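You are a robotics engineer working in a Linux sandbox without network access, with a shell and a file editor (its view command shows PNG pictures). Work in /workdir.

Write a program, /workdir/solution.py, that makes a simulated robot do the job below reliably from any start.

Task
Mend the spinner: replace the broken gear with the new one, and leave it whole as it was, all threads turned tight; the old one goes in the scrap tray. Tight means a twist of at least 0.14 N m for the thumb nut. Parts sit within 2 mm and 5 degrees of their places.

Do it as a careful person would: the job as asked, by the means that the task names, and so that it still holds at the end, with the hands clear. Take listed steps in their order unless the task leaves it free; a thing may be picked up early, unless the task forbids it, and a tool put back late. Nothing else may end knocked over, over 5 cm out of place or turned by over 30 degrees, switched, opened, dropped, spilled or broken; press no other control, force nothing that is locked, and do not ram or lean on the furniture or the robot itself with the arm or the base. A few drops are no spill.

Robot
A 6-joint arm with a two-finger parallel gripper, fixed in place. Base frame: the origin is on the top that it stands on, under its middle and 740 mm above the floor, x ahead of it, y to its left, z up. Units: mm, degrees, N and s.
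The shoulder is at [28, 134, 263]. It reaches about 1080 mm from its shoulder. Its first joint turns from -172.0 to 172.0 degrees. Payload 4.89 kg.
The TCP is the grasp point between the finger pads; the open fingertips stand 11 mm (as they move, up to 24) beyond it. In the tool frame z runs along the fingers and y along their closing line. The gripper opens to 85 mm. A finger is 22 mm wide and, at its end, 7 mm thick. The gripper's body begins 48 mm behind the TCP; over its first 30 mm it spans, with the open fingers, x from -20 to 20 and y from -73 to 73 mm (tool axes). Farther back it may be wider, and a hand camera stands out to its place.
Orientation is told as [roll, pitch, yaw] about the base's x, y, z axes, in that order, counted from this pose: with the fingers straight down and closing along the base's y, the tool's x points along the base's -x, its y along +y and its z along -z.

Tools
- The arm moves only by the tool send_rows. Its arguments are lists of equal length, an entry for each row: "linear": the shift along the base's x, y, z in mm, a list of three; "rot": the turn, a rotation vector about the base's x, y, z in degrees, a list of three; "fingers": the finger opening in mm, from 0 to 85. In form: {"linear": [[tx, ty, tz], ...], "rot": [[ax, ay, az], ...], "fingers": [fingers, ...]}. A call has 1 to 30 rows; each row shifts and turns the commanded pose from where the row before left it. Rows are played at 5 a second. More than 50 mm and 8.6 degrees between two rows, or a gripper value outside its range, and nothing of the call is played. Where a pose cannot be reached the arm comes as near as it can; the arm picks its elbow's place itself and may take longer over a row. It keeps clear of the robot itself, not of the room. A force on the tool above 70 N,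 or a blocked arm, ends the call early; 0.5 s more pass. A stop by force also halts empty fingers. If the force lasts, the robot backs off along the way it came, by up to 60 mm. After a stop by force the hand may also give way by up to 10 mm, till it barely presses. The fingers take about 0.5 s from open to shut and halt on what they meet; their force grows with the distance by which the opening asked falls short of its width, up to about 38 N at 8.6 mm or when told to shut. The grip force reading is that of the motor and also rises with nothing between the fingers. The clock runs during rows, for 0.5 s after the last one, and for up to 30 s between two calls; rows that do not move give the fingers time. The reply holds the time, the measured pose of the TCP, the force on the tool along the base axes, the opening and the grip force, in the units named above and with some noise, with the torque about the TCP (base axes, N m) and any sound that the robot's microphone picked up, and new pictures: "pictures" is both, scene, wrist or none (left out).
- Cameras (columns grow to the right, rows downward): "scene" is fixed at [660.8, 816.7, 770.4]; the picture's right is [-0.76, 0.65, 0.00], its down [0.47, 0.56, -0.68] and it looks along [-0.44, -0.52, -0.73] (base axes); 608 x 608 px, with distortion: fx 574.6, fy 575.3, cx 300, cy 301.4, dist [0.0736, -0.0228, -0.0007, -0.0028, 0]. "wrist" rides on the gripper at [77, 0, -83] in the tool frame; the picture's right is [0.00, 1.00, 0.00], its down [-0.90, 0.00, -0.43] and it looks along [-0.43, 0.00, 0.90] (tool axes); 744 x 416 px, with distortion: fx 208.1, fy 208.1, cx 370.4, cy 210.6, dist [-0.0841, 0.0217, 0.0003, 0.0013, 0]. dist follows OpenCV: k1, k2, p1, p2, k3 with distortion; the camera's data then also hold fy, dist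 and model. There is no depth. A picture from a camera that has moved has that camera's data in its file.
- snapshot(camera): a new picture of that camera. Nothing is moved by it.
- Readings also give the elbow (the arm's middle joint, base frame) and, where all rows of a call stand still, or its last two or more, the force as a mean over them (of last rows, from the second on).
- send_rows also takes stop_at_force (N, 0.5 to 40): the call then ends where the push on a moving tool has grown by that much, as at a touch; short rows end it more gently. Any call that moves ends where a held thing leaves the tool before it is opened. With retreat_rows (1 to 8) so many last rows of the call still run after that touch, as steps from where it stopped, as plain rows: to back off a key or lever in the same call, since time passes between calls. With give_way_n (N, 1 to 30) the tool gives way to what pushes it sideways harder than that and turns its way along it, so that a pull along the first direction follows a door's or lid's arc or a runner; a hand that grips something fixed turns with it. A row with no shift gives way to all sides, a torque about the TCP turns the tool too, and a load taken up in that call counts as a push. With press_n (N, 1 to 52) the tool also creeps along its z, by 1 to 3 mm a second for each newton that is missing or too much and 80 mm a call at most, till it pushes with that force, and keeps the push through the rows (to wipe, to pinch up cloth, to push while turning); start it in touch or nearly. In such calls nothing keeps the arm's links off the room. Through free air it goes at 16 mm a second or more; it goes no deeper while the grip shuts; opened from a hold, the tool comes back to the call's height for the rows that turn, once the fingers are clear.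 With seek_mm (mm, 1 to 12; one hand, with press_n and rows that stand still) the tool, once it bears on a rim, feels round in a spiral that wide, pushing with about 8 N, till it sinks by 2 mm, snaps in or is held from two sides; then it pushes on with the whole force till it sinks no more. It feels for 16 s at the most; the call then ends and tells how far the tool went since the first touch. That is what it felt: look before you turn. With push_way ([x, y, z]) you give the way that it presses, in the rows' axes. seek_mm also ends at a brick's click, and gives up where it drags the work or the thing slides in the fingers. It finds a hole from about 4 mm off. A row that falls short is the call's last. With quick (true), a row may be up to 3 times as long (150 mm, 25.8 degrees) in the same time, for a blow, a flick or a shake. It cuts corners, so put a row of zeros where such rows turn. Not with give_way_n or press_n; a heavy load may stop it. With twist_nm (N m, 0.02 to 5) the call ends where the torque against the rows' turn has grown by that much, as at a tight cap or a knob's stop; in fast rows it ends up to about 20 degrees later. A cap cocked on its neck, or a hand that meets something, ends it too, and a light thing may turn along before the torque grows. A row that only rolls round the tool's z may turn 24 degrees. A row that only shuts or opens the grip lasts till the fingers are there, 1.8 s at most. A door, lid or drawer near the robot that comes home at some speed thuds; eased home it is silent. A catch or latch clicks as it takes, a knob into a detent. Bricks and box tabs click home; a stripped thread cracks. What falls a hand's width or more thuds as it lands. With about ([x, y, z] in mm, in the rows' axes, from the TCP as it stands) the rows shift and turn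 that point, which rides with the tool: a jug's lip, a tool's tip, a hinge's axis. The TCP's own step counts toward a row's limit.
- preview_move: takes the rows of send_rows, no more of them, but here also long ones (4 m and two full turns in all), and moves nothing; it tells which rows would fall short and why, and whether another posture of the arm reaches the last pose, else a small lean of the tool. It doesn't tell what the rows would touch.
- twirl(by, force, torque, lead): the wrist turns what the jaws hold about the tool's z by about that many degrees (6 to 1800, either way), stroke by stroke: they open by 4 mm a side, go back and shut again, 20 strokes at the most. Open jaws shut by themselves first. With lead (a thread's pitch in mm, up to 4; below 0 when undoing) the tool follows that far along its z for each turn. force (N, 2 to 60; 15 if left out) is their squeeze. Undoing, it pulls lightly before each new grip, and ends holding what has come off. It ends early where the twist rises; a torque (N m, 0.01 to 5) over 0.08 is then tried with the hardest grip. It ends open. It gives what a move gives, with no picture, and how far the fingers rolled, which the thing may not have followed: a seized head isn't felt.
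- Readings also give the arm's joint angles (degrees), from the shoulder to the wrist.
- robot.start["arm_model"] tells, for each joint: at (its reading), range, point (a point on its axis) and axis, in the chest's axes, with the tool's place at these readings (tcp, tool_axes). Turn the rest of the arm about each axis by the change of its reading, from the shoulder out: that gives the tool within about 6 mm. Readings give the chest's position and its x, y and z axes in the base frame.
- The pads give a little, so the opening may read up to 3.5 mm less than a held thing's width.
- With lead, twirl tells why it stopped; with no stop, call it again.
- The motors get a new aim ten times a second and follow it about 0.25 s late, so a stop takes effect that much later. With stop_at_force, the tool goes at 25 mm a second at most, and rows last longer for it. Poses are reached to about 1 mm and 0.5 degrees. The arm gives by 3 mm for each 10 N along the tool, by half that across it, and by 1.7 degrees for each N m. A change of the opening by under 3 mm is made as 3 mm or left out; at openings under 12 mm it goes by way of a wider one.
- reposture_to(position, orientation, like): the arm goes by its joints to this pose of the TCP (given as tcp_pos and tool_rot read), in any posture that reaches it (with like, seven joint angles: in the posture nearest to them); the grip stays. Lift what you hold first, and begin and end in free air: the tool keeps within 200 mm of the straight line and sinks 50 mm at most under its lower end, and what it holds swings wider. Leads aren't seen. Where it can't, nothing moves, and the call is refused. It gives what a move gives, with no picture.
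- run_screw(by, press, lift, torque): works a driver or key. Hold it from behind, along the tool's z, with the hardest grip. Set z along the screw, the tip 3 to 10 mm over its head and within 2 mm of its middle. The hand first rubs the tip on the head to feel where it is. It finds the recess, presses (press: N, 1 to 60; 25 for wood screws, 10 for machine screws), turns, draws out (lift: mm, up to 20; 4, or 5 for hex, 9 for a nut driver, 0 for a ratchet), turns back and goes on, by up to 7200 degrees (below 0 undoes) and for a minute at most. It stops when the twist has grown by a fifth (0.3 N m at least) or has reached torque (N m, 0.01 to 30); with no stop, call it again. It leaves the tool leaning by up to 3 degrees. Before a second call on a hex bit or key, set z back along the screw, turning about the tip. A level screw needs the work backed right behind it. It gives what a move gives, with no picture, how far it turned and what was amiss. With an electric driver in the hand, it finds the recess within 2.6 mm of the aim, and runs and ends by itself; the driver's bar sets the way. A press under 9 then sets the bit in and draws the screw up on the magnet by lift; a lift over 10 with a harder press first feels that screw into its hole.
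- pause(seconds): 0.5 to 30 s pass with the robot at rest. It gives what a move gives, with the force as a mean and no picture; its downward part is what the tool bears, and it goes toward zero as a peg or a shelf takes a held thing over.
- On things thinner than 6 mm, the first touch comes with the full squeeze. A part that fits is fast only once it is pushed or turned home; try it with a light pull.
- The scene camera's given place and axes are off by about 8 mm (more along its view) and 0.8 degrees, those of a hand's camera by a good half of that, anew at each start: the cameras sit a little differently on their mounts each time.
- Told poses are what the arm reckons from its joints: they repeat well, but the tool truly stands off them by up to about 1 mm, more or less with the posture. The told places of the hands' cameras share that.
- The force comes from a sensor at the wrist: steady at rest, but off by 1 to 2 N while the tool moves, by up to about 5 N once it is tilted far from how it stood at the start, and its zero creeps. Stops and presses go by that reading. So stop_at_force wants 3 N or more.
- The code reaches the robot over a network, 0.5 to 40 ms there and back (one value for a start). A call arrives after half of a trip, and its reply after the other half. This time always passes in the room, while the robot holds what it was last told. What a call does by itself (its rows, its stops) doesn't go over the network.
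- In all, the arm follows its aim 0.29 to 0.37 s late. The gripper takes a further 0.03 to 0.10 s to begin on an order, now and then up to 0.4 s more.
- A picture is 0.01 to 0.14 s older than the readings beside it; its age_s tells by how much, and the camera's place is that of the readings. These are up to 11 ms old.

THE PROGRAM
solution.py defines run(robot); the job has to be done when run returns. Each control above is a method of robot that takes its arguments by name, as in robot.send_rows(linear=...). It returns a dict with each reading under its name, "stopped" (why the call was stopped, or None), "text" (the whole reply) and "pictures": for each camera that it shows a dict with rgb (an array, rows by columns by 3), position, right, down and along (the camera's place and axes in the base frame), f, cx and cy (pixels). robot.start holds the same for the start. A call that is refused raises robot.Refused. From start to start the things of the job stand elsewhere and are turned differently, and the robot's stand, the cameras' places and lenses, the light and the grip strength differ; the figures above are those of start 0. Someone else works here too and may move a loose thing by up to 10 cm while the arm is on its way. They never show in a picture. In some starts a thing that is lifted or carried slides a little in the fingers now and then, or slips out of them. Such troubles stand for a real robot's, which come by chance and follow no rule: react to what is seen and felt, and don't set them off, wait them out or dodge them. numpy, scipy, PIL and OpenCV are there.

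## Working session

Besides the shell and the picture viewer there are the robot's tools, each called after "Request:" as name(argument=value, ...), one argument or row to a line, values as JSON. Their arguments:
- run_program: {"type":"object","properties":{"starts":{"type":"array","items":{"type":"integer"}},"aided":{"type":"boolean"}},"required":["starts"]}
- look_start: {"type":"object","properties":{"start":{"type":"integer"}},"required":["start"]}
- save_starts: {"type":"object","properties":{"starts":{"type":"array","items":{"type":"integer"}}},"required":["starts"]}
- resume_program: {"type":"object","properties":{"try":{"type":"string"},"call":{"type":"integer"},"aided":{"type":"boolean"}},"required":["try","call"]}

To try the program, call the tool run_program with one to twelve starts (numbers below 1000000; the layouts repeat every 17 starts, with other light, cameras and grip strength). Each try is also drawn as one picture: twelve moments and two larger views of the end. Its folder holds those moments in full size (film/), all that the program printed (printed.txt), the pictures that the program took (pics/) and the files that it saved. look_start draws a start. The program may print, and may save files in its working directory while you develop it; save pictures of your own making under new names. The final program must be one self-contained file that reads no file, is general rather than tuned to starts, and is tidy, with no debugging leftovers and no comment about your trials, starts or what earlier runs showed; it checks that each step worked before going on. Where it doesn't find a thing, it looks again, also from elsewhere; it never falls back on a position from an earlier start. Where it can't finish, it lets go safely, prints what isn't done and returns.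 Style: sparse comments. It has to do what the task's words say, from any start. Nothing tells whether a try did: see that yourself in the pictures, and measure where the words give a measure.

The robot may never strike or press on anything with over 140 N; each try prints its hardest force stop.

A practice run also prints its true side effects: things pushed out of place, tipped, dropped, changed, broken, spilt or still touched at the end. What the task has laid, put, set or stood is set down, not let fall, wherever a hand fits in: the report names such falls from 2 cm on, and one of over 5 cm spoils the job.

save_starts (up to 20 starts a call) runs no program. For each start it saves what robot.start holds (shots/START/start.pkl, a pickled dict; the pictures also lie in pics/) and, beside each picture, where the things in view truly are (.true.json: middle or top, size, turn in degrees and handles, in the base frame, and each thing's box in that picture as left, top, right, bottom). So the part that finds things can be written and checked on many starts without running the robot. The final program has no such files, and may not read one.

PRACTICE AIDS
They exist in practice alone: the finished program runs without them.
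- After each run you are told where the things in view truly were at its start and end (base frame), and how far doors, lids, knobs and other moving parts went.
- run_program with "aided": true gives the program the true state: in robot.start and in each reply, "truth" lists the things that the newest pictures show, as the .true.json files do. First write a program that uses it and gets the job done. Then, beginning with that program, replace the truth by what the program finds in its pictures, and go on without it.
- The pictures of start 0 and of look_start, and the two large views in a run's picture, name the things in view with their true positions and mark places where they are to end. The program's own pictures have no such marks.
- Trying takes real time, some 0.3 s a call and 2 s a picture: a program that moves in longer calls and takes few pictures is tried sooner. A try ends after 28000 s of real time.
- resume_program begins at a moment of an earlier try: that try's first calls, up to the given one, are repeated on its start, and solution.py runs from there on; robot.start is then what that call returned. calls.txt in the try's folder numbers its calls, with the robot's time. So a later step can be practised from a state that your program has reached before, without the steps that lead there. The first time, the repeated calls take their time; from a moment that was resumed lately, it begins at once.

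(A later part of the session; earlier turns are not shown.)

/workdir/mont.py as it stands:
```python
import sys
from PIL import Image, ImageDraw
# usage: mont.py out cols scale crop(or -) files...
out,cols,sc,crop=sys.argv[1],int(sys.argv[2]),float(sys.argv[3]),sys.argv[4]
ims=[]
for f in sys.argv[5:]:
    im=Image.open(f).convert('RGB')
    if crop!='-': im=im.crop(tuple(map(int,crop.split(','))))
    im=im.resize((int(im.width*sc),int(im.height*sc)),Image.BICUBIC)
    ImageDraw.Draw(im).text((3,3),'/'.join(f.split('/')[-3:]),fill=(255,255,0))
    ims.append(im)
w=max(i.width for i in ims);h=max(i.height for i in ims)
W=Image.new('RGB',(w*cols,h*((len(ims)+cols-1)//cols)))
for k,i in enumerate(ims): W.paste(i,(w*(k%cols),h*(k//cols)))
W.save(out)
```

View /workdir/pics/a.png

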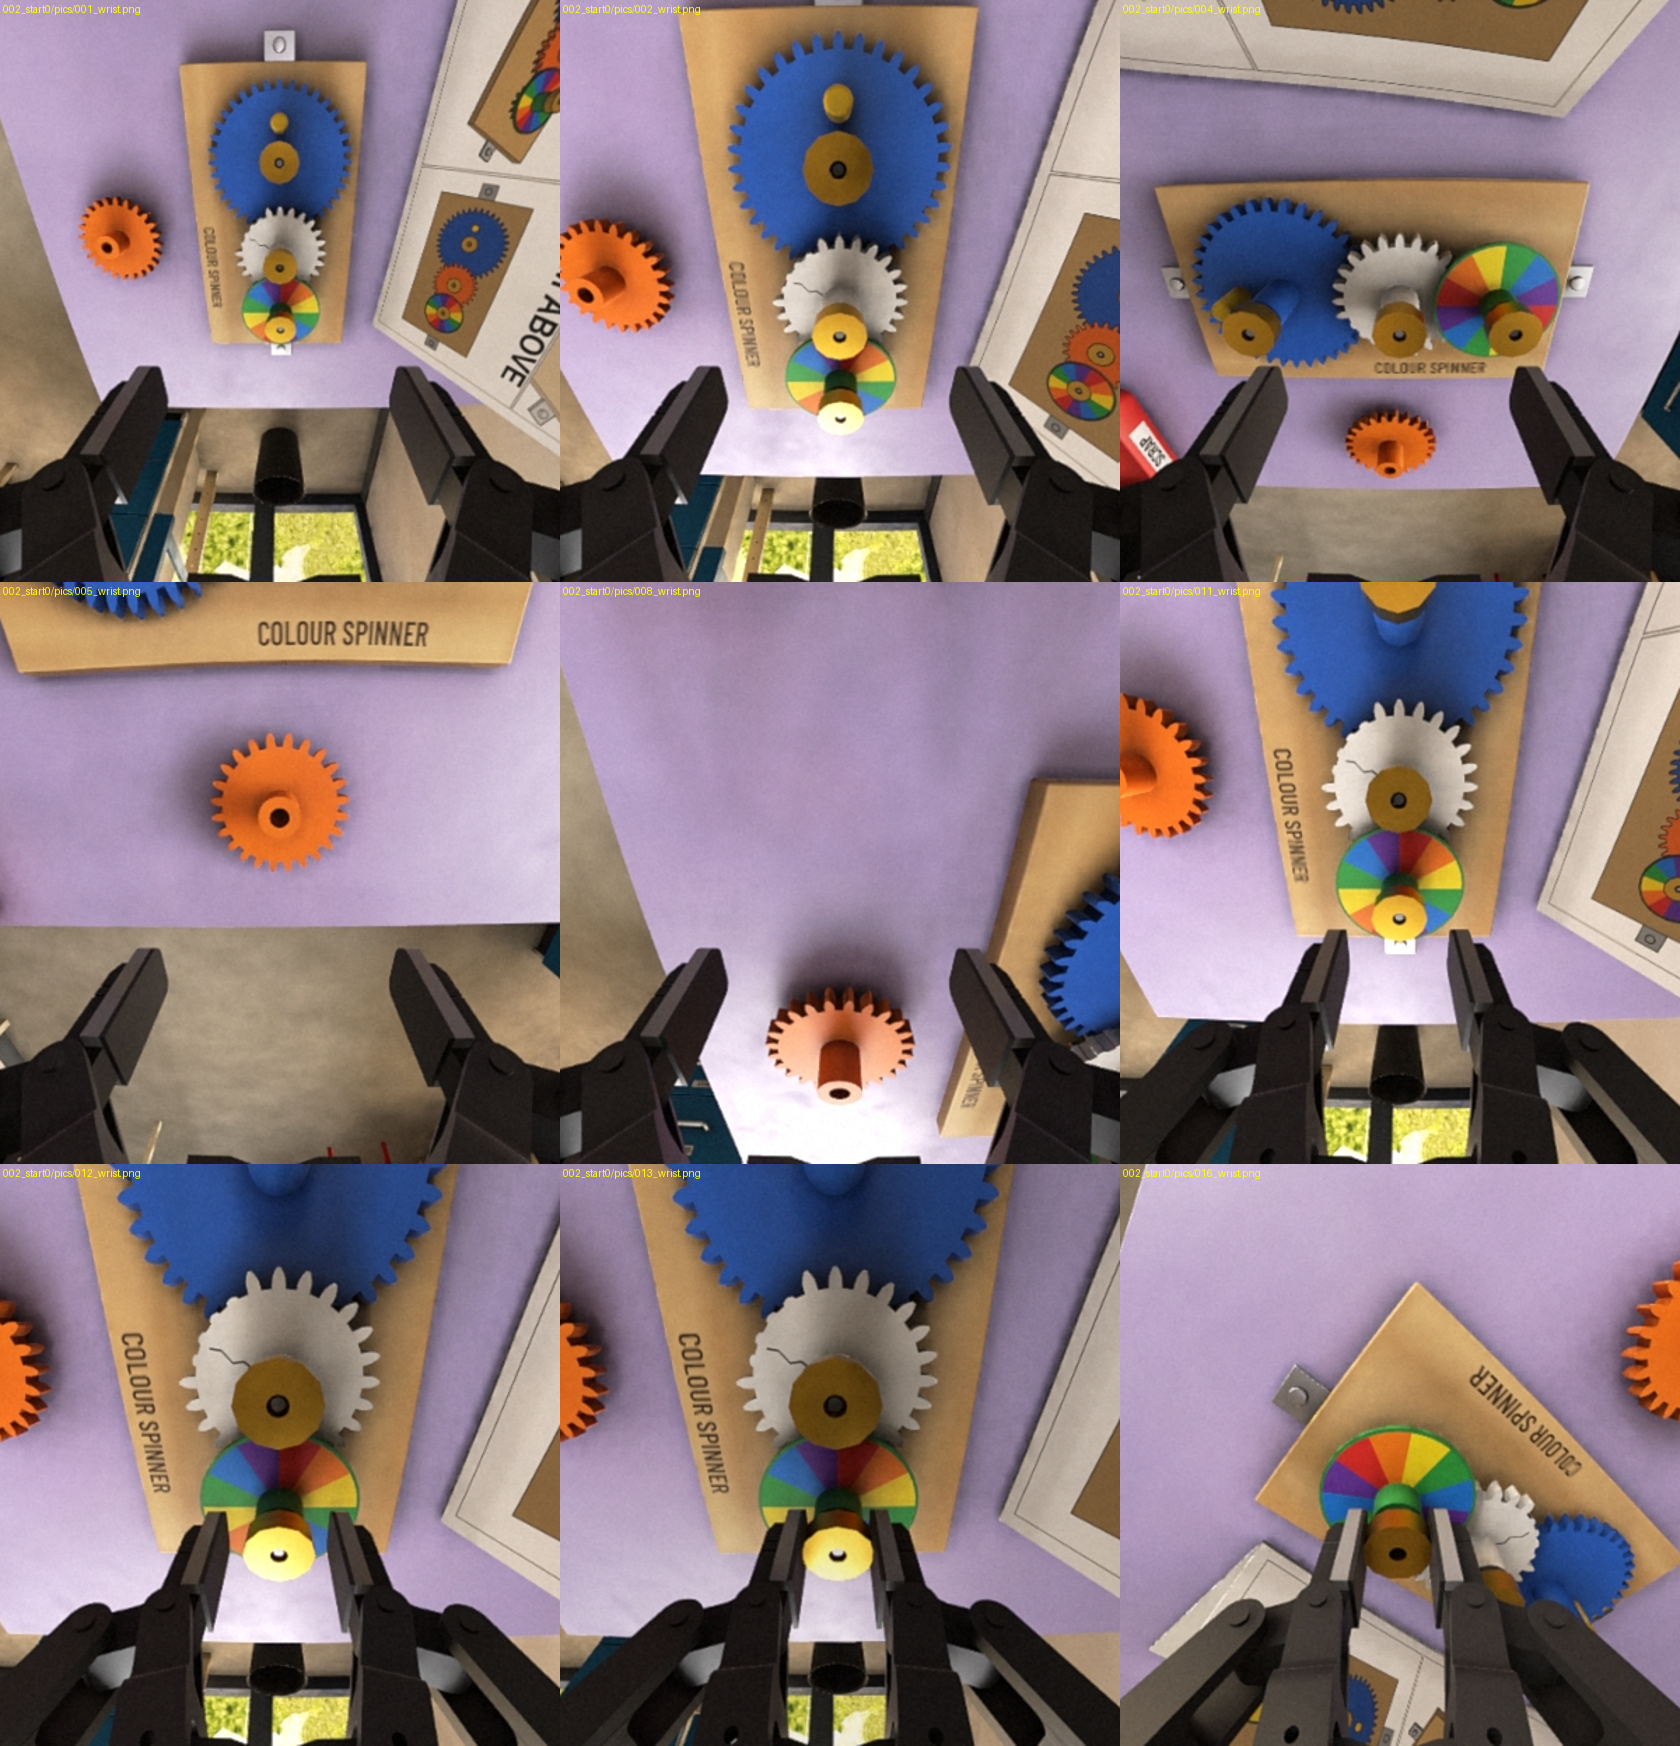

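```bash
cd /workdir; cat > dev.py <<'EOF'
import numpy as np, pickle
from scipy.spatial.transform import Rotation as Ro
np.set_printoptions(precision=2, suppress=True)

class A:
    def __init__(s, robot):
        s.r = robot; s.last = robot.start; s.w = 85; s.log = []
    def note(s, tag, rep):
        if 'tcp_pos' in rep: s.last = rep
        t = ' | '.join(l for l in rep['text'].split('\n') if not l.startswith(('chest', 'elbow', 'joint', 'force')))
        for k, v in (('clock: ', 't'), ('tcp_pos: ', 'p'), ('tool_rot: ', 'r'), ('mean force: ', 'F'), ('wrist_torque: ', 'T'), ('gripper_width: ', 'w'), ('gripper_force: ', 'g')):
            t = t.replace(k, v)
        print(len(s.log) + 1, tag, t)
        s.log.append((tag, rep))
        return rep
    def truth(s, *names):
        for t in s.last.get('truth', []):
            if t['name'] in names and 'centre' in t: print('      ', t['name'], t['centre'], t['yaw'], t['tilt'])
    def go(s, p, yaw=None, w=None, step=30, tag='go', **kw):
        if w is not None: s.w = w
        p0 = np.array(s.last['tcp_pos']); r = s.last['tool_rot']
        if yaw is None: yaw = r[2]
        j = s.last['joint angles']
        dy = (yaw - r[2] + 180) % 360 - 180
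        if j[6] - dy > 168: dy += 360
        if j[6] - dy < -168: dy -= 360
        R0 = Ro.from_euler('xyz', r, degrees=True)
        tilt = (Ro.from_euler('z', r[2], degrees=True) * R0.inv()).as_rotvec(degrees=True)
        d = np.array(p) - p0
        if abs(dy) > 200:
            s.note('pre', s.r.send_rows(linear=[[0,0,0]]*10, rot=[[0,0,dy/20]]*10, fingers=[s.w]*10))
            return s.go(p, yaw, w, step, tag, **kw)
        n = int(max(1, np.ceil(np.linalg.norm(d) / step), np.ceil(abs(dy) / 8)))
        n = min(n, 28)
        rot = [np.array([0, 0, dy / n])] * n; rot[0] = rot[0] + tilt
        lin = [(d / n).tolist()] * n + [[0, 0, 0]] * 2; rot = [x.tolist() for x in rot] + [[0, 0, 0]] * 2
        return s.note(tag + str(np.array(p)), s.r.send_rows(linear=lin, rot=rot, fingers=[s.w] * (n + 2), **kw))
    def rows(s, lin, n=1, dyaw=0, w=None, still=2, tag='rows', **kw):
        if w is not None: s.w = w
        return s.note(tag + str(lin) + str(dyaw), s.r.send_rows(linear=[[x / n for x in lin]] * n + [[0, 0, 0]] * still, rot=[[0, 0, dyaw / n]] * n + [[0, 0, 0]] * still, fingers=[s.w] * (n + still), **kw))
    def save(s): pickle.dump(s.log, open('log.pkl', 'wb'))
EOF
cat > body.py <<'EOF'

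def run(robot):
    a = A(robot)
    for i in range(4):
        r = a.note('twirl', robot.twirl(by=-1800, force=30, lead=-1.25))
        if r['stopped'] or r['gripper_force'] > 3: break
        a.rows([0, 0, 0], w=r['gripper_width'], pictures='both'); a.truth('thumb nut')
    a.rows([0, 0, 0], w=20, pictures='both'); a.truth('thumb nut')
    a.rows([0, 0, 20], n=4, pictures='both'); a.truth('thumb nut')
    a.go([130, 603, 110], 90, pictures='both'); a.truth('thumb nut')
    a.save()
EOF
cat dev.py body.py > solution.py
```

```text
(no output)
```

Request:
resume_program(
  try="002_start0",
  call=12,
  aided=true,
)

```text
start 0: the program ran to its end; ended at 228 s after 6 calls; force stops 0; side effects: spinner nut2 is still touched; picture: runs/003_start0/film.png
truly, at the start (base frame, mm): crank gear middle [130.0, 475.0, 33.0], turned 90.0 degrees; new gear middle [277.0, 539.0, 19.0], turned -7.0 degrees; colour wheel middle [130.0, 603.0, 33.0], turned 90.0 degrees; thumb nut middle [130.0, 475.0, 59.0], turned 90.0 degrees; thumb nut middle [130.0, 548.0, 59.0], turned 90.0 degrees; thumb nut middle [130.0, 603.0, 59.0], turned 90.0 degrees; broken gear middle [130.0, 548.0, 33.0], turned 90.0 degrees; scrap tray top [299.0, 256.0, 4.0], turned -174.0 degrees; scrap tray middle [299.0, 256.0, 15.0], turned -174.0 degrees
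truly, at the end (base frame, mm): crank gear middle [130.0, 475.0, 33.0], turned 90.0 degrees; new gear middle [277.0, 539.0, 19.0], turned -7.0 degrees; colour wheel middle [130.0, 603.0, 33.0], turned 90.0 degrees; thumb nut middle [130.0, 475.0, 59.0], turned 90.0 degrees; thumb nut middle [130.0, 548.0, 59.0], turned 90.0 degrees; thumb nut middle [130.0, 603.0, 94.0], turned 75.0 degrees; broken gear middle [130.0, 548.0, 33.0], turned 90.0 degrees; scrap tray top [299.0, 256.0, 4.0], turned -174.0 degrees; leaflet middle [-86.0, 438.0, 133.0], turned 84.0 degrees; scrap tray middle [299.0, 256.0, 15.0], turned -174.0 degrees
1 twirl t160.9 | p[129.5, 603.1, 79.2] | r[0.7, 0.0, -139.3] | F[0.05, 0.05, -0.17] | T[0.02, -0.01, -0.01] | w37.9 | g0.0 | fingers rolled: -720.0 | strokes: 5
2 rows[0, 0, 0]0 t162.1 | p[129.5, 603.1, 79.2] | r[0.7, 0.0, -139.3] | F[0.03, 0.03, -0.18] | T[-0.02, 0.02, 0.0] | w37.9 | g0.1
       thumb nut [130.0, 475.0, 59.0] 90.0 0
       thumb nut [130.0, 548.0, 59.0] 90.0 0
       thumb nut [130.0, 603.0, 64.0] -155.0 0
3 twirl t220.8 | p[129.5, 602.6, 85.2] | r[-0.4, 0.4, -139.5] | T[-0.03, -0.07, -0.01] | w25.2 | g38.2 | fingers rolled: -720.0 | strokes: 5 | stopped: it has come off its thread and is still held
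4 rows[0, 0, 0]0 t222.0 | p[129.6, 602.5, 86.1] | r[-0.4, 0.4, -139.5] | F[-0.69, -0.02, -0.64] | T[-0.01, -0.11, 0.01] | w25.2 | g20.1
       thumb nut [130.0, 475.0, 59.0] 90.0 0
       thumb nut [130.0, 548.0, 59.0] 90.0 0
       thumb nut [130.0, 602.0, 71.0] -155.0 1
5 rows[0, 0, 20]0 t223.9 | p[129.4, 602.4, 105.8] | r[-0.4, 0.4, -139.5] | F[-0.08, -0.28, -0.43] | T[0.06, 0.0, -0.01] | w25.2 | g19.9
       thumb nut [130.0, 475.0, 59.0] 90.0 0
       thumb nut [130.0, 548.0, 59.0] 90.0 0
       thumb nut [130.0, 602.0, 91.0] -155.0 1
6 go[130 603 110] t228.3 | p[129.6, 602.7, 108.6] | r[0.1, 0.0, 90.0] | F[-0.01, -0.59, -0.65] | T[0.07, 0.01, -0.01] | w25.2 | g20.1
       thumb nut [130.0, 475.0, 59.0] 90.0 0
       thumb nut [130.0, 548.0, 59.0] 90.0 0
       thumb nut [130.0, 603.0, 94.0] 75.0 2
```

```bash
cd /workdir; P=runs/003_start0/pics; ls $P; cat runs/003_start0/calls.txt; python3 mont.py pics/a.png 3 2.5 270,130,470,340 $P/*_wrist.png
```

```text
018_scene.json
018_scene.png
018_wrist.json
018_wrist.png
021_scene.json
021_scene.png
021_wrist.json
021_wrist.png
024_scene.json
024_scene.png
024_wrist.json
024_wrist.png
025_scene.json
025_scene.png
025_wrist.json
025_wrist.png
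026_scene.json
026_scene.png
026_wrist.json
026_wrist.png
1 4.2 s send_rows
2 5.9 s send_rows
3 9.3 s send_rows
4 11.7 s send_rows
5 15.2 s send_rows
6 17.0 s send_rows
7 18.6 s send_rows
8 21.1 s send_rows
9 22.5 s send_rows
10 23.7 s send_rows
11 97.4 s twirl
12 98.4 s send_rows
13 160.9 s twirl
14 162.1 s send_rows
15 220.8 s twirl
16 222.0 s send_rows
17 223.9 s send_rows
18 228.3 s send_rows
```

View /workdir/pics/a.png

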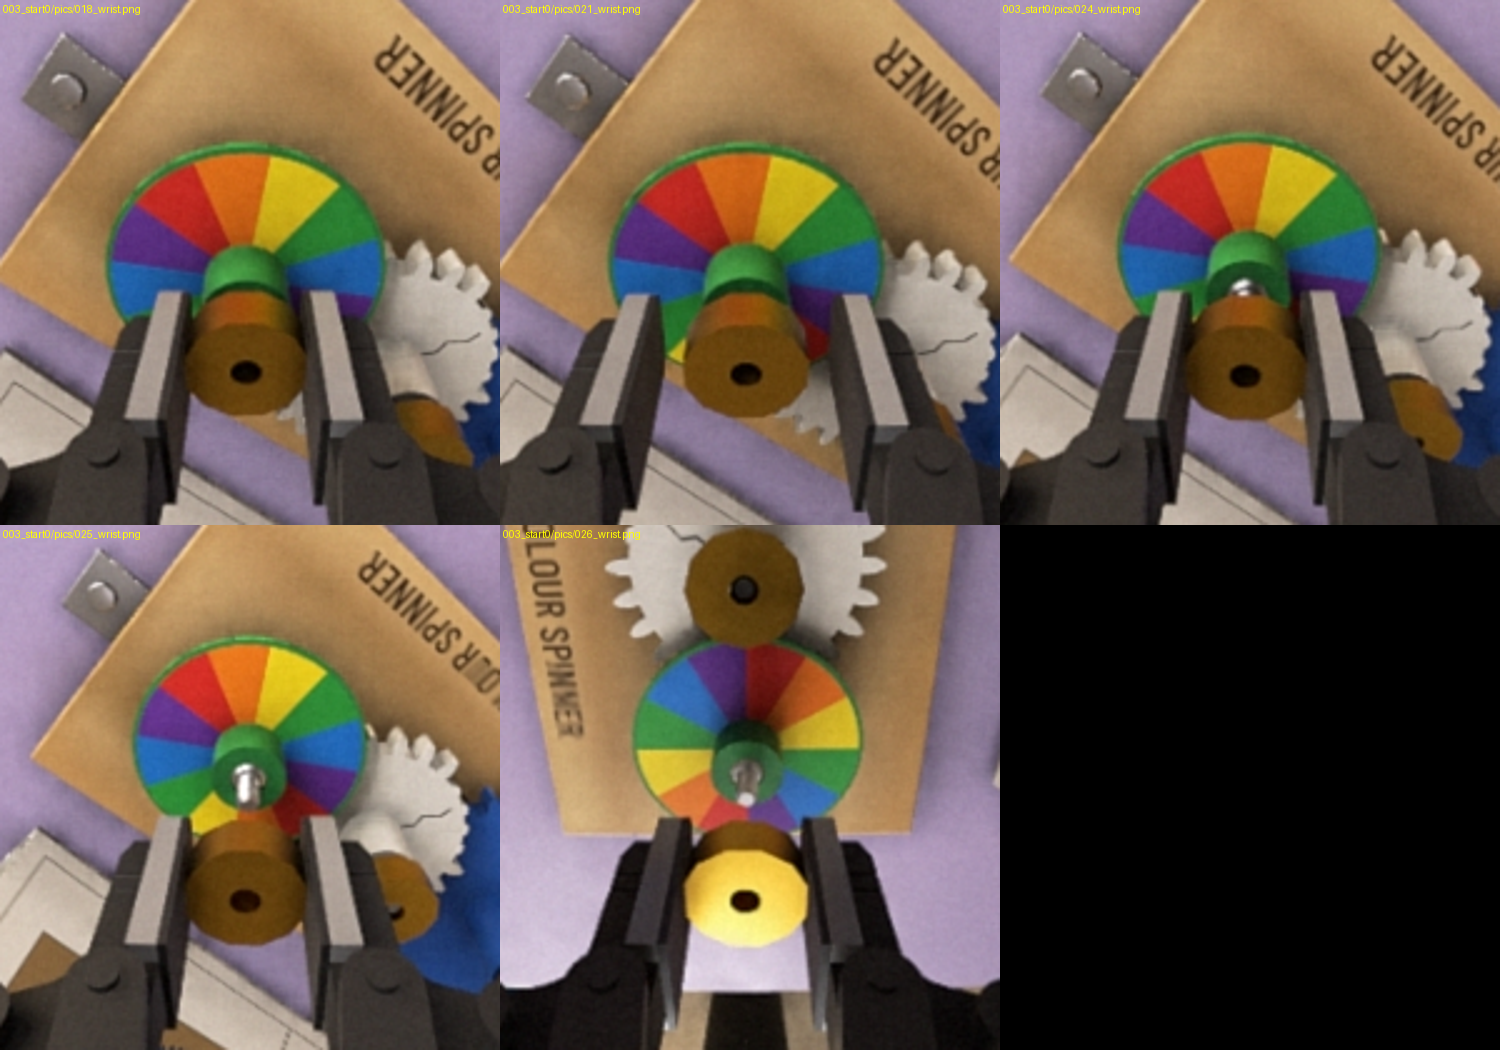

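```bash
cd /workdir; cat > body.py <<'EOF'

def run(robot):
    a = A(robot); a.w = 20
    N = 'thumb nut'
    a.go([250, 620, 110], 90)
    a.go([250, 620, 32], 90, pictures='wrist'); a.truth(N)
    a.rows([0, 0, -16], n=8, still=0, stop_at_force=4, pictures='wrist'); a.truth(N)
    a.rows([0, 0, 0])
    a.rows([0, 0, 0], w=40, pictures='wrist'); a.truth(N)
    a.go([250, 620, 60], 90)
    a.go([290, 620, 35], 90, w=26)
    a.rows([0, 0, -20], n=10, still=0, stop_at_force=4)
    a.rows([0, 0, 0])
    a.rows([0, 0, 10], w=20)
    a.rows([0, 0, -20], n=10, still=0, stop_at_force=4)
    a.rows([0, 0, 0])
    a.go([290, 620, 110], 90, w=36)
    a.go([130, 603, 110], 90, w=36, pictures='wrist')
    a.go([130, 603, 64], 90, w=36)
    a.rows([0, 0, 0], w=10, pictures='wrist')
    a.rows([0, 0, 20], n=5, stop_at_force=10, pictures='wrist'); a.truth('colour wheel', 'broken gear')
    a.rows([0, 0, 40], n=8, stop_at_force=10, pictures='both'); a.truth('colour wheel', 'broken gear')
    a.go([250, 450, 124], 90)
    a.go([250, 450, 60], 90)
    a.rows([0, 0, -16], n=8, still=0, stop_at_force=4)
    a.rows([0, 0, 0], w=36, pictures='both'); a.truth('colour wheel')
    a.go([250, 450, 110], 90)
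    a.go([130, 603, 110], 90, w=36, pictures='wrist')
    j = a.last['joint angles'][6]
    a.go([130, 548, 110], 90, w=36)
    y0 = a.last['tool_rot'][2] + a.last['joint angles'][6] - 160
    a.go([130, 548, 78], y0, w=36)
    z = 78
    for k in range(10):
        Z = [0, 0, 0]
        r = a.note('stroke', robot.send_rows(linear=[Z, [0, 0, 1.0]] + [Z] * 16, rot=[Z, Z] + [[0, 0, 320 / 14]] * 14 + [Z] * 2, fingers=[10] * 18))
        a.w = 10
        r = a.rows([0, 0, 2.0])
        if r['mean force'][2] > -2: break
        a.note('back', robot.send_rows(linear=[[0, 0, -2.0], Z] + [Z] * 14, rot=[Z, Z] + [[0, 0, -320 / 14]] * 14, fingers=[10] + [36] * 15))
    a.rows([0, 0, 5], stop_at_force=6, pictures='wrist'); a.truth(N)
    a.save()
EOF
cat dev.py body.py > solution.py
```

```text
(no output)
```

Request:
resume_program(
  try="003_start0",
  call=18,
  aided=true,
)

```text
start 0: the program ran to its end; ended at 341 s after 47 calls; force stops 0; side effects: spinner nut1 is still touched; picture: runs/004_start0/film.png
truly, at the start (base frame, mm): crank gear middle [130.0, 475.0, 33.0], turned 90.0 degrees; new gear middle [277.0, 539.0, 19.0], turned -7.0 degrees; colour wheel middle [130.0, 603.0, 33.0], turned 90.0 degrees; thumb nut middle [130.0, 475.0, 59.0], turned 90.0 degrees; thumb nut middle [130.0, 548.0, 59.0], turned 90.0 degrees; thumb nut middle [130.0, 603.0, 59.0], turned 90.0 degrees; broken gear middle [130.0, 548.0, 33.0], turned 90.0 degrees; scrap tray top [299.0, 256.0, 4.0], turned -174.0 degrees; scrap tray middle [299.0, 256.0, 15.0], turned -174.0 degrees
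truly, at the end (base frame, mm): crank gear middle [130.0, 475.0, 33.0], turned 90.0 degrees; new gear middle [277.0, 539.0, 19.0], turned -7.0 degrees; colour wheel middle [251.0, 450.0, 19.0], turned 90.0 degrees; thumb nut middle [130.0, 475.0, 59.0], turned 90.0 degrees; thumb nut middle [130.0, 548.0, 72.0], turned 170.0 degrees; thumb nut middle [245.0, 623.0, 7.0], turned 76.0 degrees; broken gear middle [130.0, 548.0, 33.0], turned 90.0 degrees; scrap tray top [299.0, 256.0, 4.0], turned -174.0 degrees; leaflet middle [-86.0, 438.0, 133.0], turned 84.0 degrees; scrap tray middle [299.0, 256.0, 15.0], turned -174.0 degrees
-0.1, 0.2, -131.5] | F[-0.06, 0.86, -3.18] | T[0.03, -0.07, 0.01] | w25.9 | g38.2
29 back t285.5 | p[130.0, 548.3, 78.7] | r[-0.1, 0.3, -91.4] | T[-0.02, -0.05, 0.0] | w36.5 | g0.1
30 stroke t290.0 | p[129.8, 548.3, 79.7] | r[0.0, 0.3, -131.5] | F[0.0, 0.07, 0.34] | T[0.0, 0.04, 0.0] | w25.7 | g37.7
31 rows[0, 0, 2.0]0 t291.2 | p[129.8, 548.3, 79.7] | r[0.0, 0.3, -131.5] | F[0.56, 0.89, -2.54] | T[0.03, 0.02, -0.01] | w25.7 | g37.6
32 back t295.2 | p[130.4, 548.1, 79.8] | r[0.0, -0.1, -91.4] | T[-0.01, -0.02, 0.01] | w36.5 | g0.0
33 stroke t299.6 | p[129.7, 548.1, 80.8] | r[-0.2, 0.2, -131.4] | F[0.12, -0.39, 0.27] | T[0.0, 0.03, 0.0] | w25.7 | g37.2
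34 rows[0, 0, 2.0]0 t300.8 | p[129.7, 548.1, 80.8] | r[-0.1, 0.2, -131.4] | F[0.48, 0.84, -3.31] | T[0.03, 0.02, -0.01] | w25.7 | g38.1
35 back t304.9 | p[129.8, 548.5, 80.5] | r[-0.2, 0.1, -91.3] | T[0.04, -0.02, -0.01] | w36.5 | g0.0
36 stroke t309.3 | p[129.7, 548.5, 81.3] | r[0.0, 0.3, -131.1] | F[-0.37, 0.14, 0.11] | T[-0.06, 0.02, -0.01] | w25.9 | g38.4
37 rows[0, 0, 2.0]0 t310.5 | p[129.7, 548.5, 81.3] | r[0.0, 0.3, -131.1] | F[0.17, 1.31, -2.85] | T[-0.05, -0.04, 0.01] | w25.9 | g37.7
38 back t314.9 | p[129.7, 548.7, 81.5] | r[0.0, 0.2, -91.4] | T[0.02, -0.05, -0.01] | w36.5 | g0.1
39 stroke t319.3 | p[129.7, 548.3, 82.7] | r[0.0, 0.3, -131.4] | F[-0.35, 0.1, 0.05] | T[0.0, 0.03, 0.0] | w25.7 | g38.4
40 rows[0, 0, 2.0]0 t320.6 | p[129.7, 548.3, 82.7] | r[0.0, 0.3, -131.4] | F[0.35, 0.89, -3.5] | T[0.02, 0.01, 0.03] | w25.7 | g37.6
41 back t324.6 | p[129.8, 548.5, 82.9] | r[-0.3, 0.1, -91.3] | T[0.04, -0.02, -0.01] | w36.5 | g0.0
42 stroke t329.0 | p[130.0, 548.4, 83.7] | r[0.0, 0.3, -131.2] | F[-0.25, 0.19, 0.0] | T[-0.04, 0.01, -0.02] | w25.7 | g37.5
43 rows[0, 0, 2.0]0 t330.2 | p[130.0, 548.4, 83.7] | r[0.1, 0.3, -131.2] | F[0.4, 1.17, -2.72] | T[-0.02, -0.01, -0.02] | w25.7 | g37.5
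44 back t334.2 | p[130.1, 548.0, 84.0] | r[-0.3, 0.1, -91.5] | T[-0.02, 0.02, 0.0] | w36.5 | g0.1
45 stroke t338.7 | p[129.4, 548.3, 84.9] | r[-0.2, 0.1, -131.2] | F[-0.06, 0.05, 0.38] | T[0.0, 0.01, 0.0] | w25.9 | g37.9
46 rows[0, 0, 2.0]0 t339.9 | p[129.7, 548.5, 86.8] | r[-0.2, 0.1, -131.2] | F[-0.04, -0.11, -0.39] | T[0.02, 0.02, -0.01] | w25.9 | g37.6
47 rows[0, 0, 5]0 t341.1 | p[129.5, 548.2, 91.9] | r[-0.2, 0.1, -131.2] | F[-0.05, -0.22, -0.67] | T[0.04, 0.0, -0.01] | w25.9 | g37.6
       thumb nut [130.0, 475.0, 59.0] 90.0 0
       thumb nut [130.0, 548.0, 72.0] 170.0 0
       thumb nut [245.0, 623.0, 7.0] 76.0 0
```

```bash
cd /workdir; cat runs/004*/printed.txt
```

```text
1 go[250 620 110] t230.4 | p[250.1, 619.3, 111.2] | r[-0.2, 0.1, 90.1] | F[0.13, 0.07, -0.72] | T[-0.05, -0.03, 0.0] | w25.2 | g20.0
2 go[250 620  32] t232.0 | p[250.3, 620.6, 31.1] | r[0.2, -0.1, 90.1] | F[0.28, 0.14, 0.18] | T[0.04, 0.02, 0.01] | w25.2 | g19.8
       thumb nut [130.0, 475.0, 59.0] 90.0 0
       thumb nut [130.0, 548.0, 59.0] 90.0 0
       thumb nut [251.0, 621.0, 16.0] 75.0 2
3 rows[0, 0, -16]0 t233.7 | p[250.2, 620.8, 24.5] | r[0.2, -0.1, 90.1] | T[-0.03, -0.07, 0.01] | w25.2 | g19.9 | stopped in row 6: the force on the tool changed by as much as was asked; the commanded pose now lies on the row's line, as far along as the tool got
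       thumb nut [130.0, 475.0, 59.0] 90.0 0
       thumb nut [130.0, 548.0, 59.0] 90.0 0
       thumb nut [251.0, 621.0, 9.0] 75.0 2
4 rows[0, 0, 0]0 t234.9 | p[250.2, 620.7, 24.5] | r[0.2, -0.1, 90.1] | F[-0.41, 0.43, 1.52] | T[-0.04, -0.07, 0.01] | w25.2 | g19.7
5 rows[0, 0, 0]0 t236.3 | p[250.2, 620.7, 24.4] | r[0.2, -0.1, 90.1] | F[-0.54, 0.2, 1.24] | T[-0.03, -0.09, 0.0] | w40.3 | g0.0
       thumb nut [130.0, 475.0, 59.0] 90.0 0
       thumb nut [130.0, 548.0, 59.0] 90.0 0
       thumb nut [250.0, 623.0, 7.0] 75.0 0
6 go[250 620  60] t237.8 | p[249.7, 620.1, 59.5] | r[-0.2, 0.2, 90.1] | F[-0.48, -0.43, 0.3] | T[0.02, -0.07, -0.02] | w40.3 | g0.1
7 go[290 620  35] t239.2 | p[289.9, 619.5, 35.6] | r[0.2, -0.1, 90.1] | F[-0.24, 0.1, 0.09] | T[-0.02, -0.08, 0.0] | w26.4 | g0.0
8 rows[0, 0, -20]0 t241.3 | p[290.1, 619.2, 24.4] | r[0.2, -0.1, 90.1] | T[-0.06, -0.06, 0.01] | w26.4 | g0.1 | stopped in row 8: the force on the tool changed by as much as was asked; the commanded pose now lies on the row's line, as far along as the tool got
9 rows[0, 0, 0]0 t242.5 | p[290.1, 619.2, 24.4] | r[0.2, -0.1, 90.1] | F[-0.61, 0.11, 0.86] | T[-0.05, -0.09, 0.01] | w26.4 | g0.0
10 rows[0, 0, 10]0 t243.7 | p[290.2, 619.3, 34.3] | r[0.2, -0.1, 89.6] | F[-0.12, -0.21, -0.25] | T[0.0, -0.01, -0.01] | w20.4 | g0.0
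11 rows[0, 0, -20]0 t245.6 | p[290.4, 619.5, 24.6] | r[0.2, -0.1, 89.6] | T[-0.01, 0.03, 0.0] | w19.9 | g0.2 | stopped in row 7: the force on the tool changed by as much as was asked; the commanded pose now lies on the row's line, as far along as the tool got
12 rows[0, 0, 0]0 t246.8 | p[290.4, 619.5, 24.6] | r[0.2, -0.1, 89.6] | F[-0.06, -0.06, 0.31] | T[-0.02, 0.05, 0.0] | w20.4 | g0.2
13 go[290 620 110] t248.5 | p[289.9, 619.7, 109.9] | r[0.2, 0.0, 90.1] | F[0.11, -0.51, -0.21] | T[0.04, 0.03, 0.0] | w36.5 | g0.1
14 go[130 603 110] t250.7 | p[130.3, 602.7, 109.8] | r[-0.5, -0.1, 90.1] | F[-0.38, -0.17, 0.17] | T[0.03, 0.0, 0.0] | w36.5 | g0.1
15 go[130 603  64] t252.1 | p[130.4, 603.4, 64.0] | r[0.3, -0.1, 90.0] | F[-0.19, 0.17, -0.3] | T[0.01, -0.03, 0.02] | w36.0 | g0.0
16 rows[0, 0, 0]0 t253.5 | p[130.1, 603.5, 64.1] | r[0.2, -0.1, 90.0] | F[-0.54, -0.01, -0.04] | T[0.01, -0.02, 0.01] | w20.9 | g36.2
17 rows[0, 0, 20]0 t255.6 | p[129.9, 603.3, 83.9] | r[0.3, -0.1, 90.0] | F[-0.32, -0.5, -0.65] | T[0.04, -0.05, -0.02] | w20.9 | g36.4
       colour wheel [130.0, 602.0, 52.0] 90.0 0
       broken gear [130.0, 548.0, 33.0] 90.0 0
18 rows[0, 0, 40]0 t258.2 | p[129.9, 603.2, 124.4] | r[0.3, -0.1, 90.0] | F[-0.13, -0.11, -0.56] | T[0.0, -0.02, -0.01] | w20.9 | g36.2
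       colour wheel [130.0, 602.0, 87.0] 90.0 1
       broken gear [130.0, 548.0, 33.0] 90.0 0
19 go[250 450 124] t260.6 | p[250.3, 449.6, 123.6] | r[-0.2, 0.3, 90.1] | F[-0.41, 0.0, -0.51] | T[-0.06, -0.08, 0.0] | w20.9 | g35.9
20 go[250 450  60] t262.3 | p[250.3, 450.1, 60.1] | r[0.2, 0.0, 90.1] | F[-0.38, 0.02, -0.34] | T[0.03, -0.08, 0.02] | w20.9 | g36.3
21 rows[0, 0, -16]0 t263.5 | p[250.6, 450.5, 57.0] | r[0.2, 0.0, 90.1] | T[0.05, -0.04, 0.01] | w20.9 | g36.3 | stopped in row 4: the force on the tool changed by as much as was asked; the commanded pose now lies on the row's line, as far along as the tool got
22 rows[0, 0, 0]0 t265.0 | p[250.6, 450.5, 57.0] | r[0.2, 0.0, 90.1] | F[-0.38, -0.42, 0.27] | T[0.05, -0.01, 0.01] | w35.5 | g0.1
       colour wheel [251.0, 450.0, 19.0] 90.0 0
23 go[250 450 110] t266.4 | p[250.0, 449.9, 110.4] | r[0.1, -0.2, 89.6] | F[-0.19, -0.1, 0.13] | T[0.03, -0.02, -0.03] | w35.5 | g0.1
24 go[130 603 110] t268.8 | p[129.8, 603.3, 109.2] | r[-0.3, 0.1, 90.0] | F[0.04, 0.22, 0.08] | T[0.04, 0.05, 0.0] | w35.5 | g0.0
25 go[130 548 110] t270.2 | p[129.7, 548.0, 109.8] | r[0.1, -0.2, 90.0] | F[-0.82, -0.54, 0.31] | T[-0.01, -0.13, 0.0] | w35.5 | g0.0
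26 go[130 548  78] t275.9 | p[129.7, 548.3, 77.5] | r[-0.1, 0.2, -91.4] | F[-0.42, -0.17, 0.78] | T[-0.01, -0.05, 0.01] | w35.5 | g0.1
27 stroke t280.3 | p[129.7, 548.2, 78.6] | r[-0.1, 0.2, -131.5] | F[-0.43, -0.04, 0.41] | T[0.03, -0.06, 0.0] | w25.9 | g37.5
28 rows[0, 0, 2.0]0 t281.5 | p[129.7, 548.2, 78.6] | r[-0.1, 0.2, -131.5] | F[-0.06, 0.86, -3.18] | T[0.03, -0.07, 0.01] | w25.9 | g38.2
29 back t285.5 | p[130.0, 548.3, 78.7] | r[-0.1, 0.3, -91.4] | T[-0.02, -0.05, 0.0] | w36.5 | g0.1
30 stroke t290.0 | p[129.8, 548.3, 79.7] | r[0.0, 0.3, -131.5] | F[0.0, 0.07, 0.34] | T[0.0, 0.04, 0.0] | w25.7 | g37.7
31 rows[0, 0, 2.0]0 t291.2 | p[129.8, 548.3, 79.7] | r[0.0, 0.3, -131.5] | F[0.56, 0.89, -2.54] | T[0.03, 0.02, -0.01] | w25.7 | g37.6
32 back t295.2 | p[130.4, 548.1, 79.8] | r[0.0, -0.1, -91.4] | T[-0.01, -0.02, 0.01] | w36.5 | g0.0
33 stroke t299.6 | p[129.7, 548.1, 80.8] | r[-0.2, 0.2, -131.4] | F[0.12, -0.39, 0.27] | T[0.0, 0.03, 0.0] | w25.7 | g37.2
34 rows[0, 0, 2.0]0 t300.8 | p[129.7, 548.1, 80.8] | r[-0.1, 0.2, -131.4] | F[0.48, 0.84, -3.31] | T[0.03, 0.02, -0.01] | w25.7 | g38.1
35 back t304.9 | p[129.8, 548.5, 80.5] | r[-0.2, 0.1, -91.3] | T[0.04, -0.02, -0.01] | w36.5 | g0.0
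36 stroke t309.3 | p[129.7, 548.5, 81.3] | r[0.0, 0.3, -131.1] | F[-0.37, 0.14, 0.11] | T[-0.06, 0.02, -0.01] | w25.9 | g38.4
37 rows[0, 0, 2.0]0 t310.5 | p[129.7, 548.5, 81.3] | r[0.0, 0.3, -131.1] | F[0.17, 1.31, -2.85] | T[-0.05, -0.04, 0.01] | w25.9 | g37.7
38 back t314.9 | p[129.7, 548.7, 81.5] | r[0.0, 0.2, -91.4] | T[0.02, -0.05, -0.01] | w36.5 | g0.1
39 stroke t319.3 | p[129.7, 548.3, 82.7] | r[0.0, 0.3, -131.4] | F[-0.35, 0.1, 0.05] | T[0.0, 0.03, 0.0] | w25.7 | g38.4
40 rows[0, 0, 2.0]0 t320.6 | p[129.7, 548.3, 82.7] | r[0.0, 0.3, -131.4] | F[0.35, 0.89, -3.5] | T[0.02, 0.01, 0.03] | w25.7 | g37.6
41 back t324.6 | p[129.8, 548.5, 82.9] | r[-0.3, 0.1, -91.3] | T[0.04, -0.02, -0.01] | w36.5 | g0.0
42 stroke t329.0 | p[130.0, 548.4, 83.7] | r[0.0, 0.3, -131.2] | F[-0.25, 0.19, 0.0] | T[-0.04, 0.01, -0.02] | w25.7 | g37.5
43 rows[0, 0, 2.0]0 t330.2 | p[130.0, 548.4, 83.7] | r[0.1, 0.3, -131.2] | F[0.4, 1.17, -2.72] | T[-0.02, -0.01, -0.02] | w25.7 | g37.5
44 back t334.2 | p[130.1, 548.0, 84.0] | r[-0.3, 0.1, -91.5] | T[-0.02, 0.02, 0.0] | w36.5 | g0.1
45 stroke t338.7 | p[129.4, 548.3, 84.9] | r[-0.2, 0.1, -131.2] | F[-0.06, 0.05, 0.38] | T[0.0, 0.01, 0.0] | w25.9 | g37.9
46 rows[0, 0, 2.0]0 t339.9 | p[129.7, 548.5, 86.8] | r[-0.2, 0.1, -131.2] | F[-0.04, -0.11, -0.39] | T[0.02, 0.02, -0.01] | w25.9 | g37.6
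47 rows[0, 0, 5]0 t341.1 | p[129.5, 548.2, 91.9] | r[-0.2, 0.1, -131.2] | F[-0.05, -0.22, -0.67] | T[0.04, 0.0, -0.01] | w25.9 | g37.6
       thumb nut [130.0, 475.0, 59.0] 90.0 0
       thumb nut [130.0, 548.0, 72.0] 170.0 0
       thumb nut [245.0, 623.0, 7.0] 76.0 0
```

```bash
cd /workdir; P=runs/004_start0/pics; ls $P | grep png; python3 mont.py pics/a.png 4 2.0 260,100,480,340 $P/*_wrist.png
```

```text
028_scene.png
028_wrist.png
030_wrist.png
031_wrist.png
033_wrist.png
043_wrist.png
045_wrist.png
046_wrist.png
048_scene.png
048_wrist.png
052_scene.png
052_wrist.png
054_wrist.png
081_wrist.png
```

View /workdir/pics/a.png

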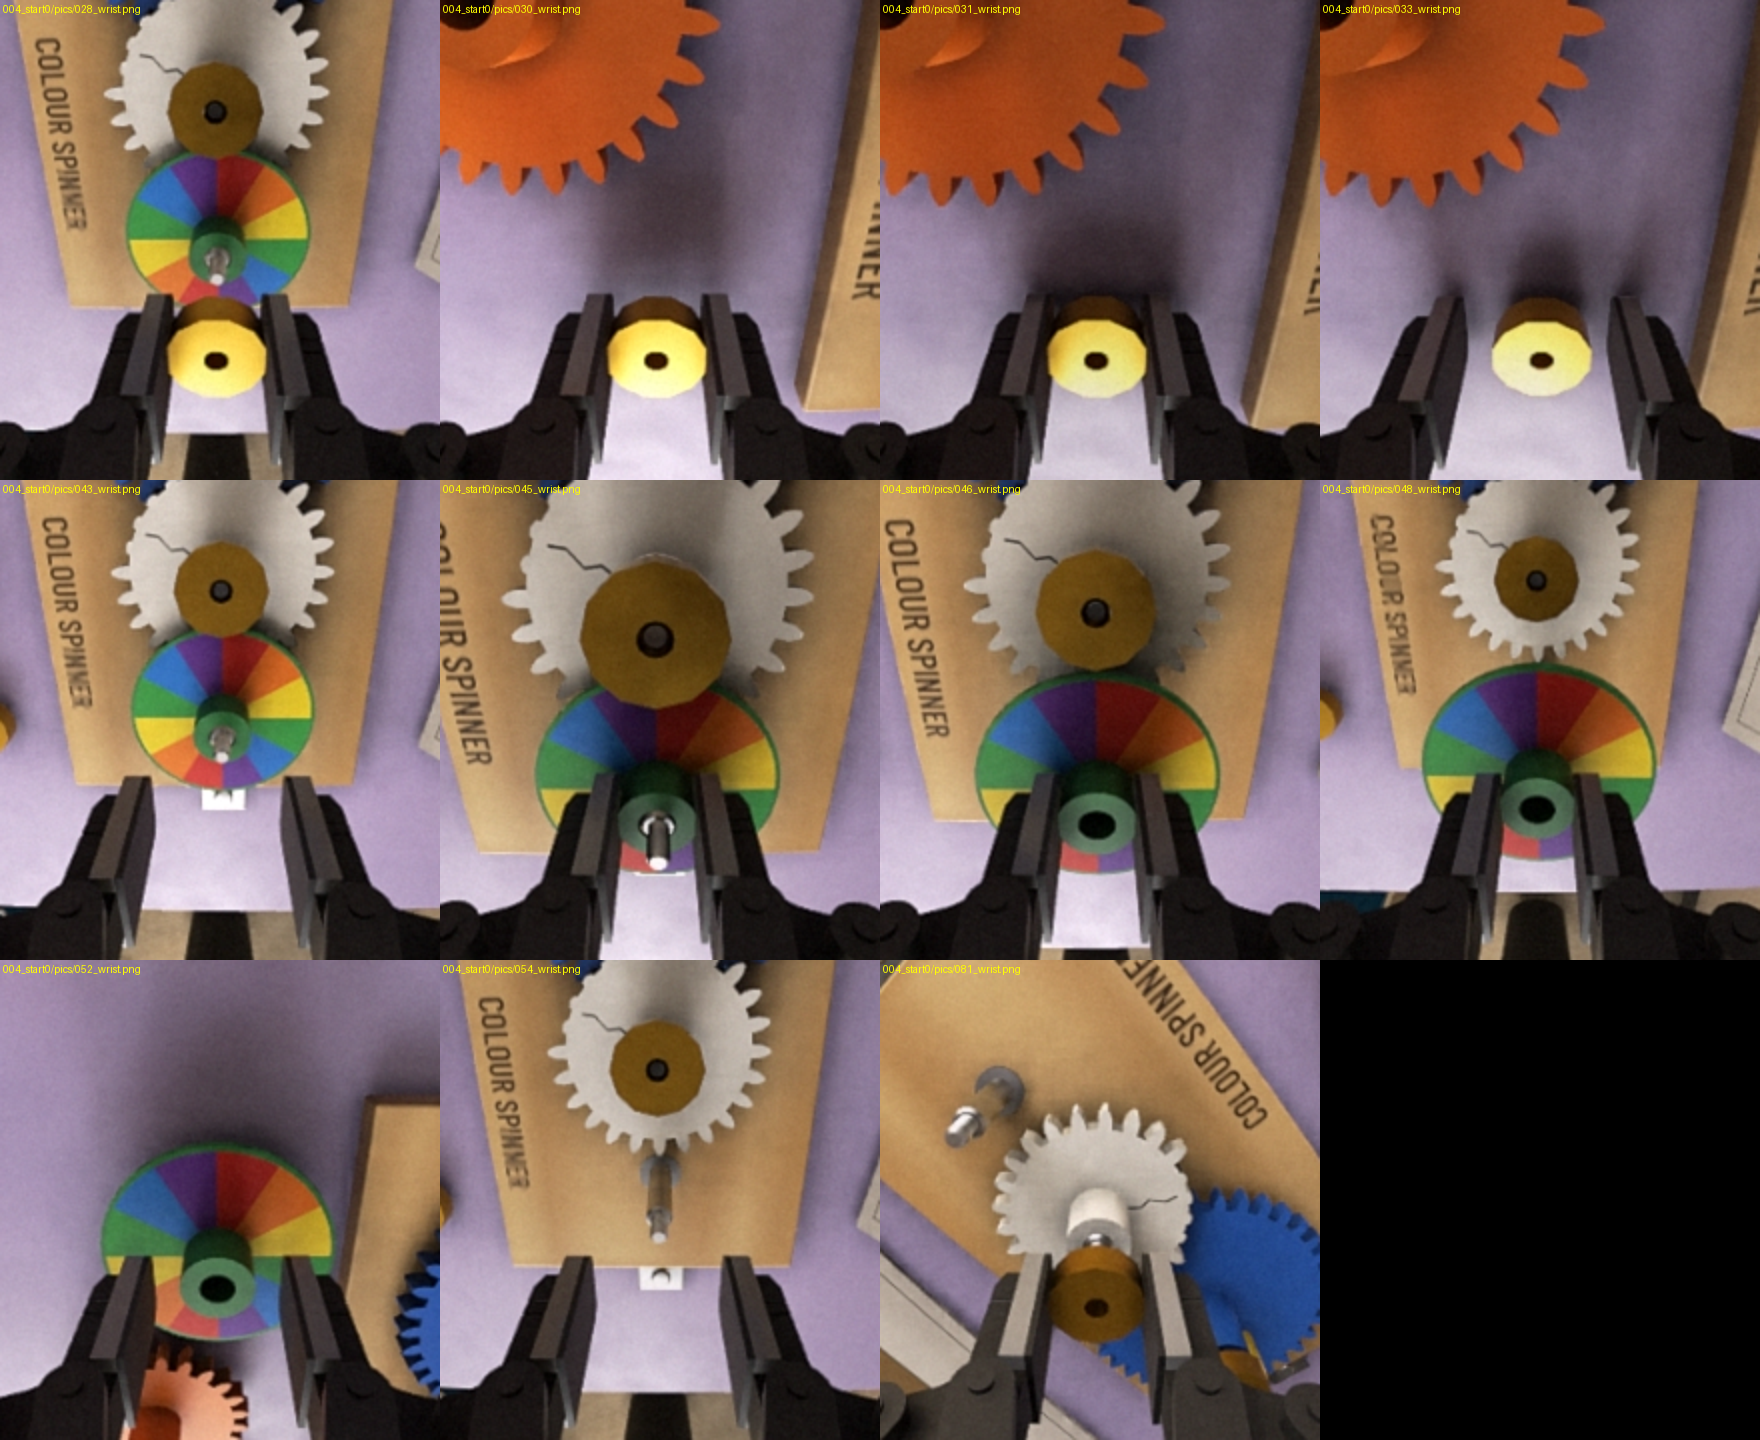

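```bash
cd /workdir; cat > body.py <<'EOF'

def run(robot):
    a = A(robot); a.w = 10
    N = 'thumb nut'; B = 'broken gear'; G = 'new gear'; C = 'crank gear'; W = 'colour wheel'
    a.go([130, 548, 115], 90)
    a.go([260, 670, 115], 90)
    for d in ([.3,0,0],[.3,0,0],[.3,0,0],[-.3,0,0],[-.3,0,0],[-.3,0,0],[0,.3,0],[0,.3,0],[0,.3,0],[0,-.3,0],[0,-.3,0],[0,-.3,0],[0,0,-.3],[0,0,-.3],[0,0,-.3]):
        a.rows(d, still=0)
    a.go([260, 670, 32], 90)
    a.rows([0, 0, -16], n=8, still=0, stop_at_force=4)
    a.rows([0, 0, 0], w=40, pictures='wrist'); a.truth(N)
    a.go([260, 670, 110], 90)
    a.go([130, 548, 110], 90, w=36, pictures='wrist')
    a.go([130, 548, 60], 90, w=36)
    a.rows([0, 0, 0], w=10, pictures='wrist')
    a.rows([0, 0, 20], n=5, stop_at_force=10, pictures='wrist'); a.truth(B, C)
    a.rows([0, 0, 45], n=8, stop_at_force=10, pictures='both'); a.truth(B, C)
    a.go([299, 256, 125], 90, pictures='wrist'); a.truth(B)
    a.go([299, 256, 64], 90)
    a.rows([0, 0, -24], n=12, still=0, stop_at_force=4)
    a.rows([0, 0, 0], w=36, pictures='both'); a.truth(B)
    a.go([299, 256, 110], 90, pictures='wrist')
    a.go([130, 548, 110], 90, pictures='wrist')
    a.go([277, 539, 110], 90, pictures='wrist'); a.truth(G)
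    a.go([277, 539, 46], 83)
    a.rows([0, 0, 0], w=10, pictures='wrist')
    a.go([277, 539, 125], 83, pictures='wrist'); a.truth(G)
    a.go([130, 548, 125], 90, pictures='both'); a.truth(G, C)
    a.save()
EOF
cat dev.py body.py > solution.py
```

```text
(no output)
```

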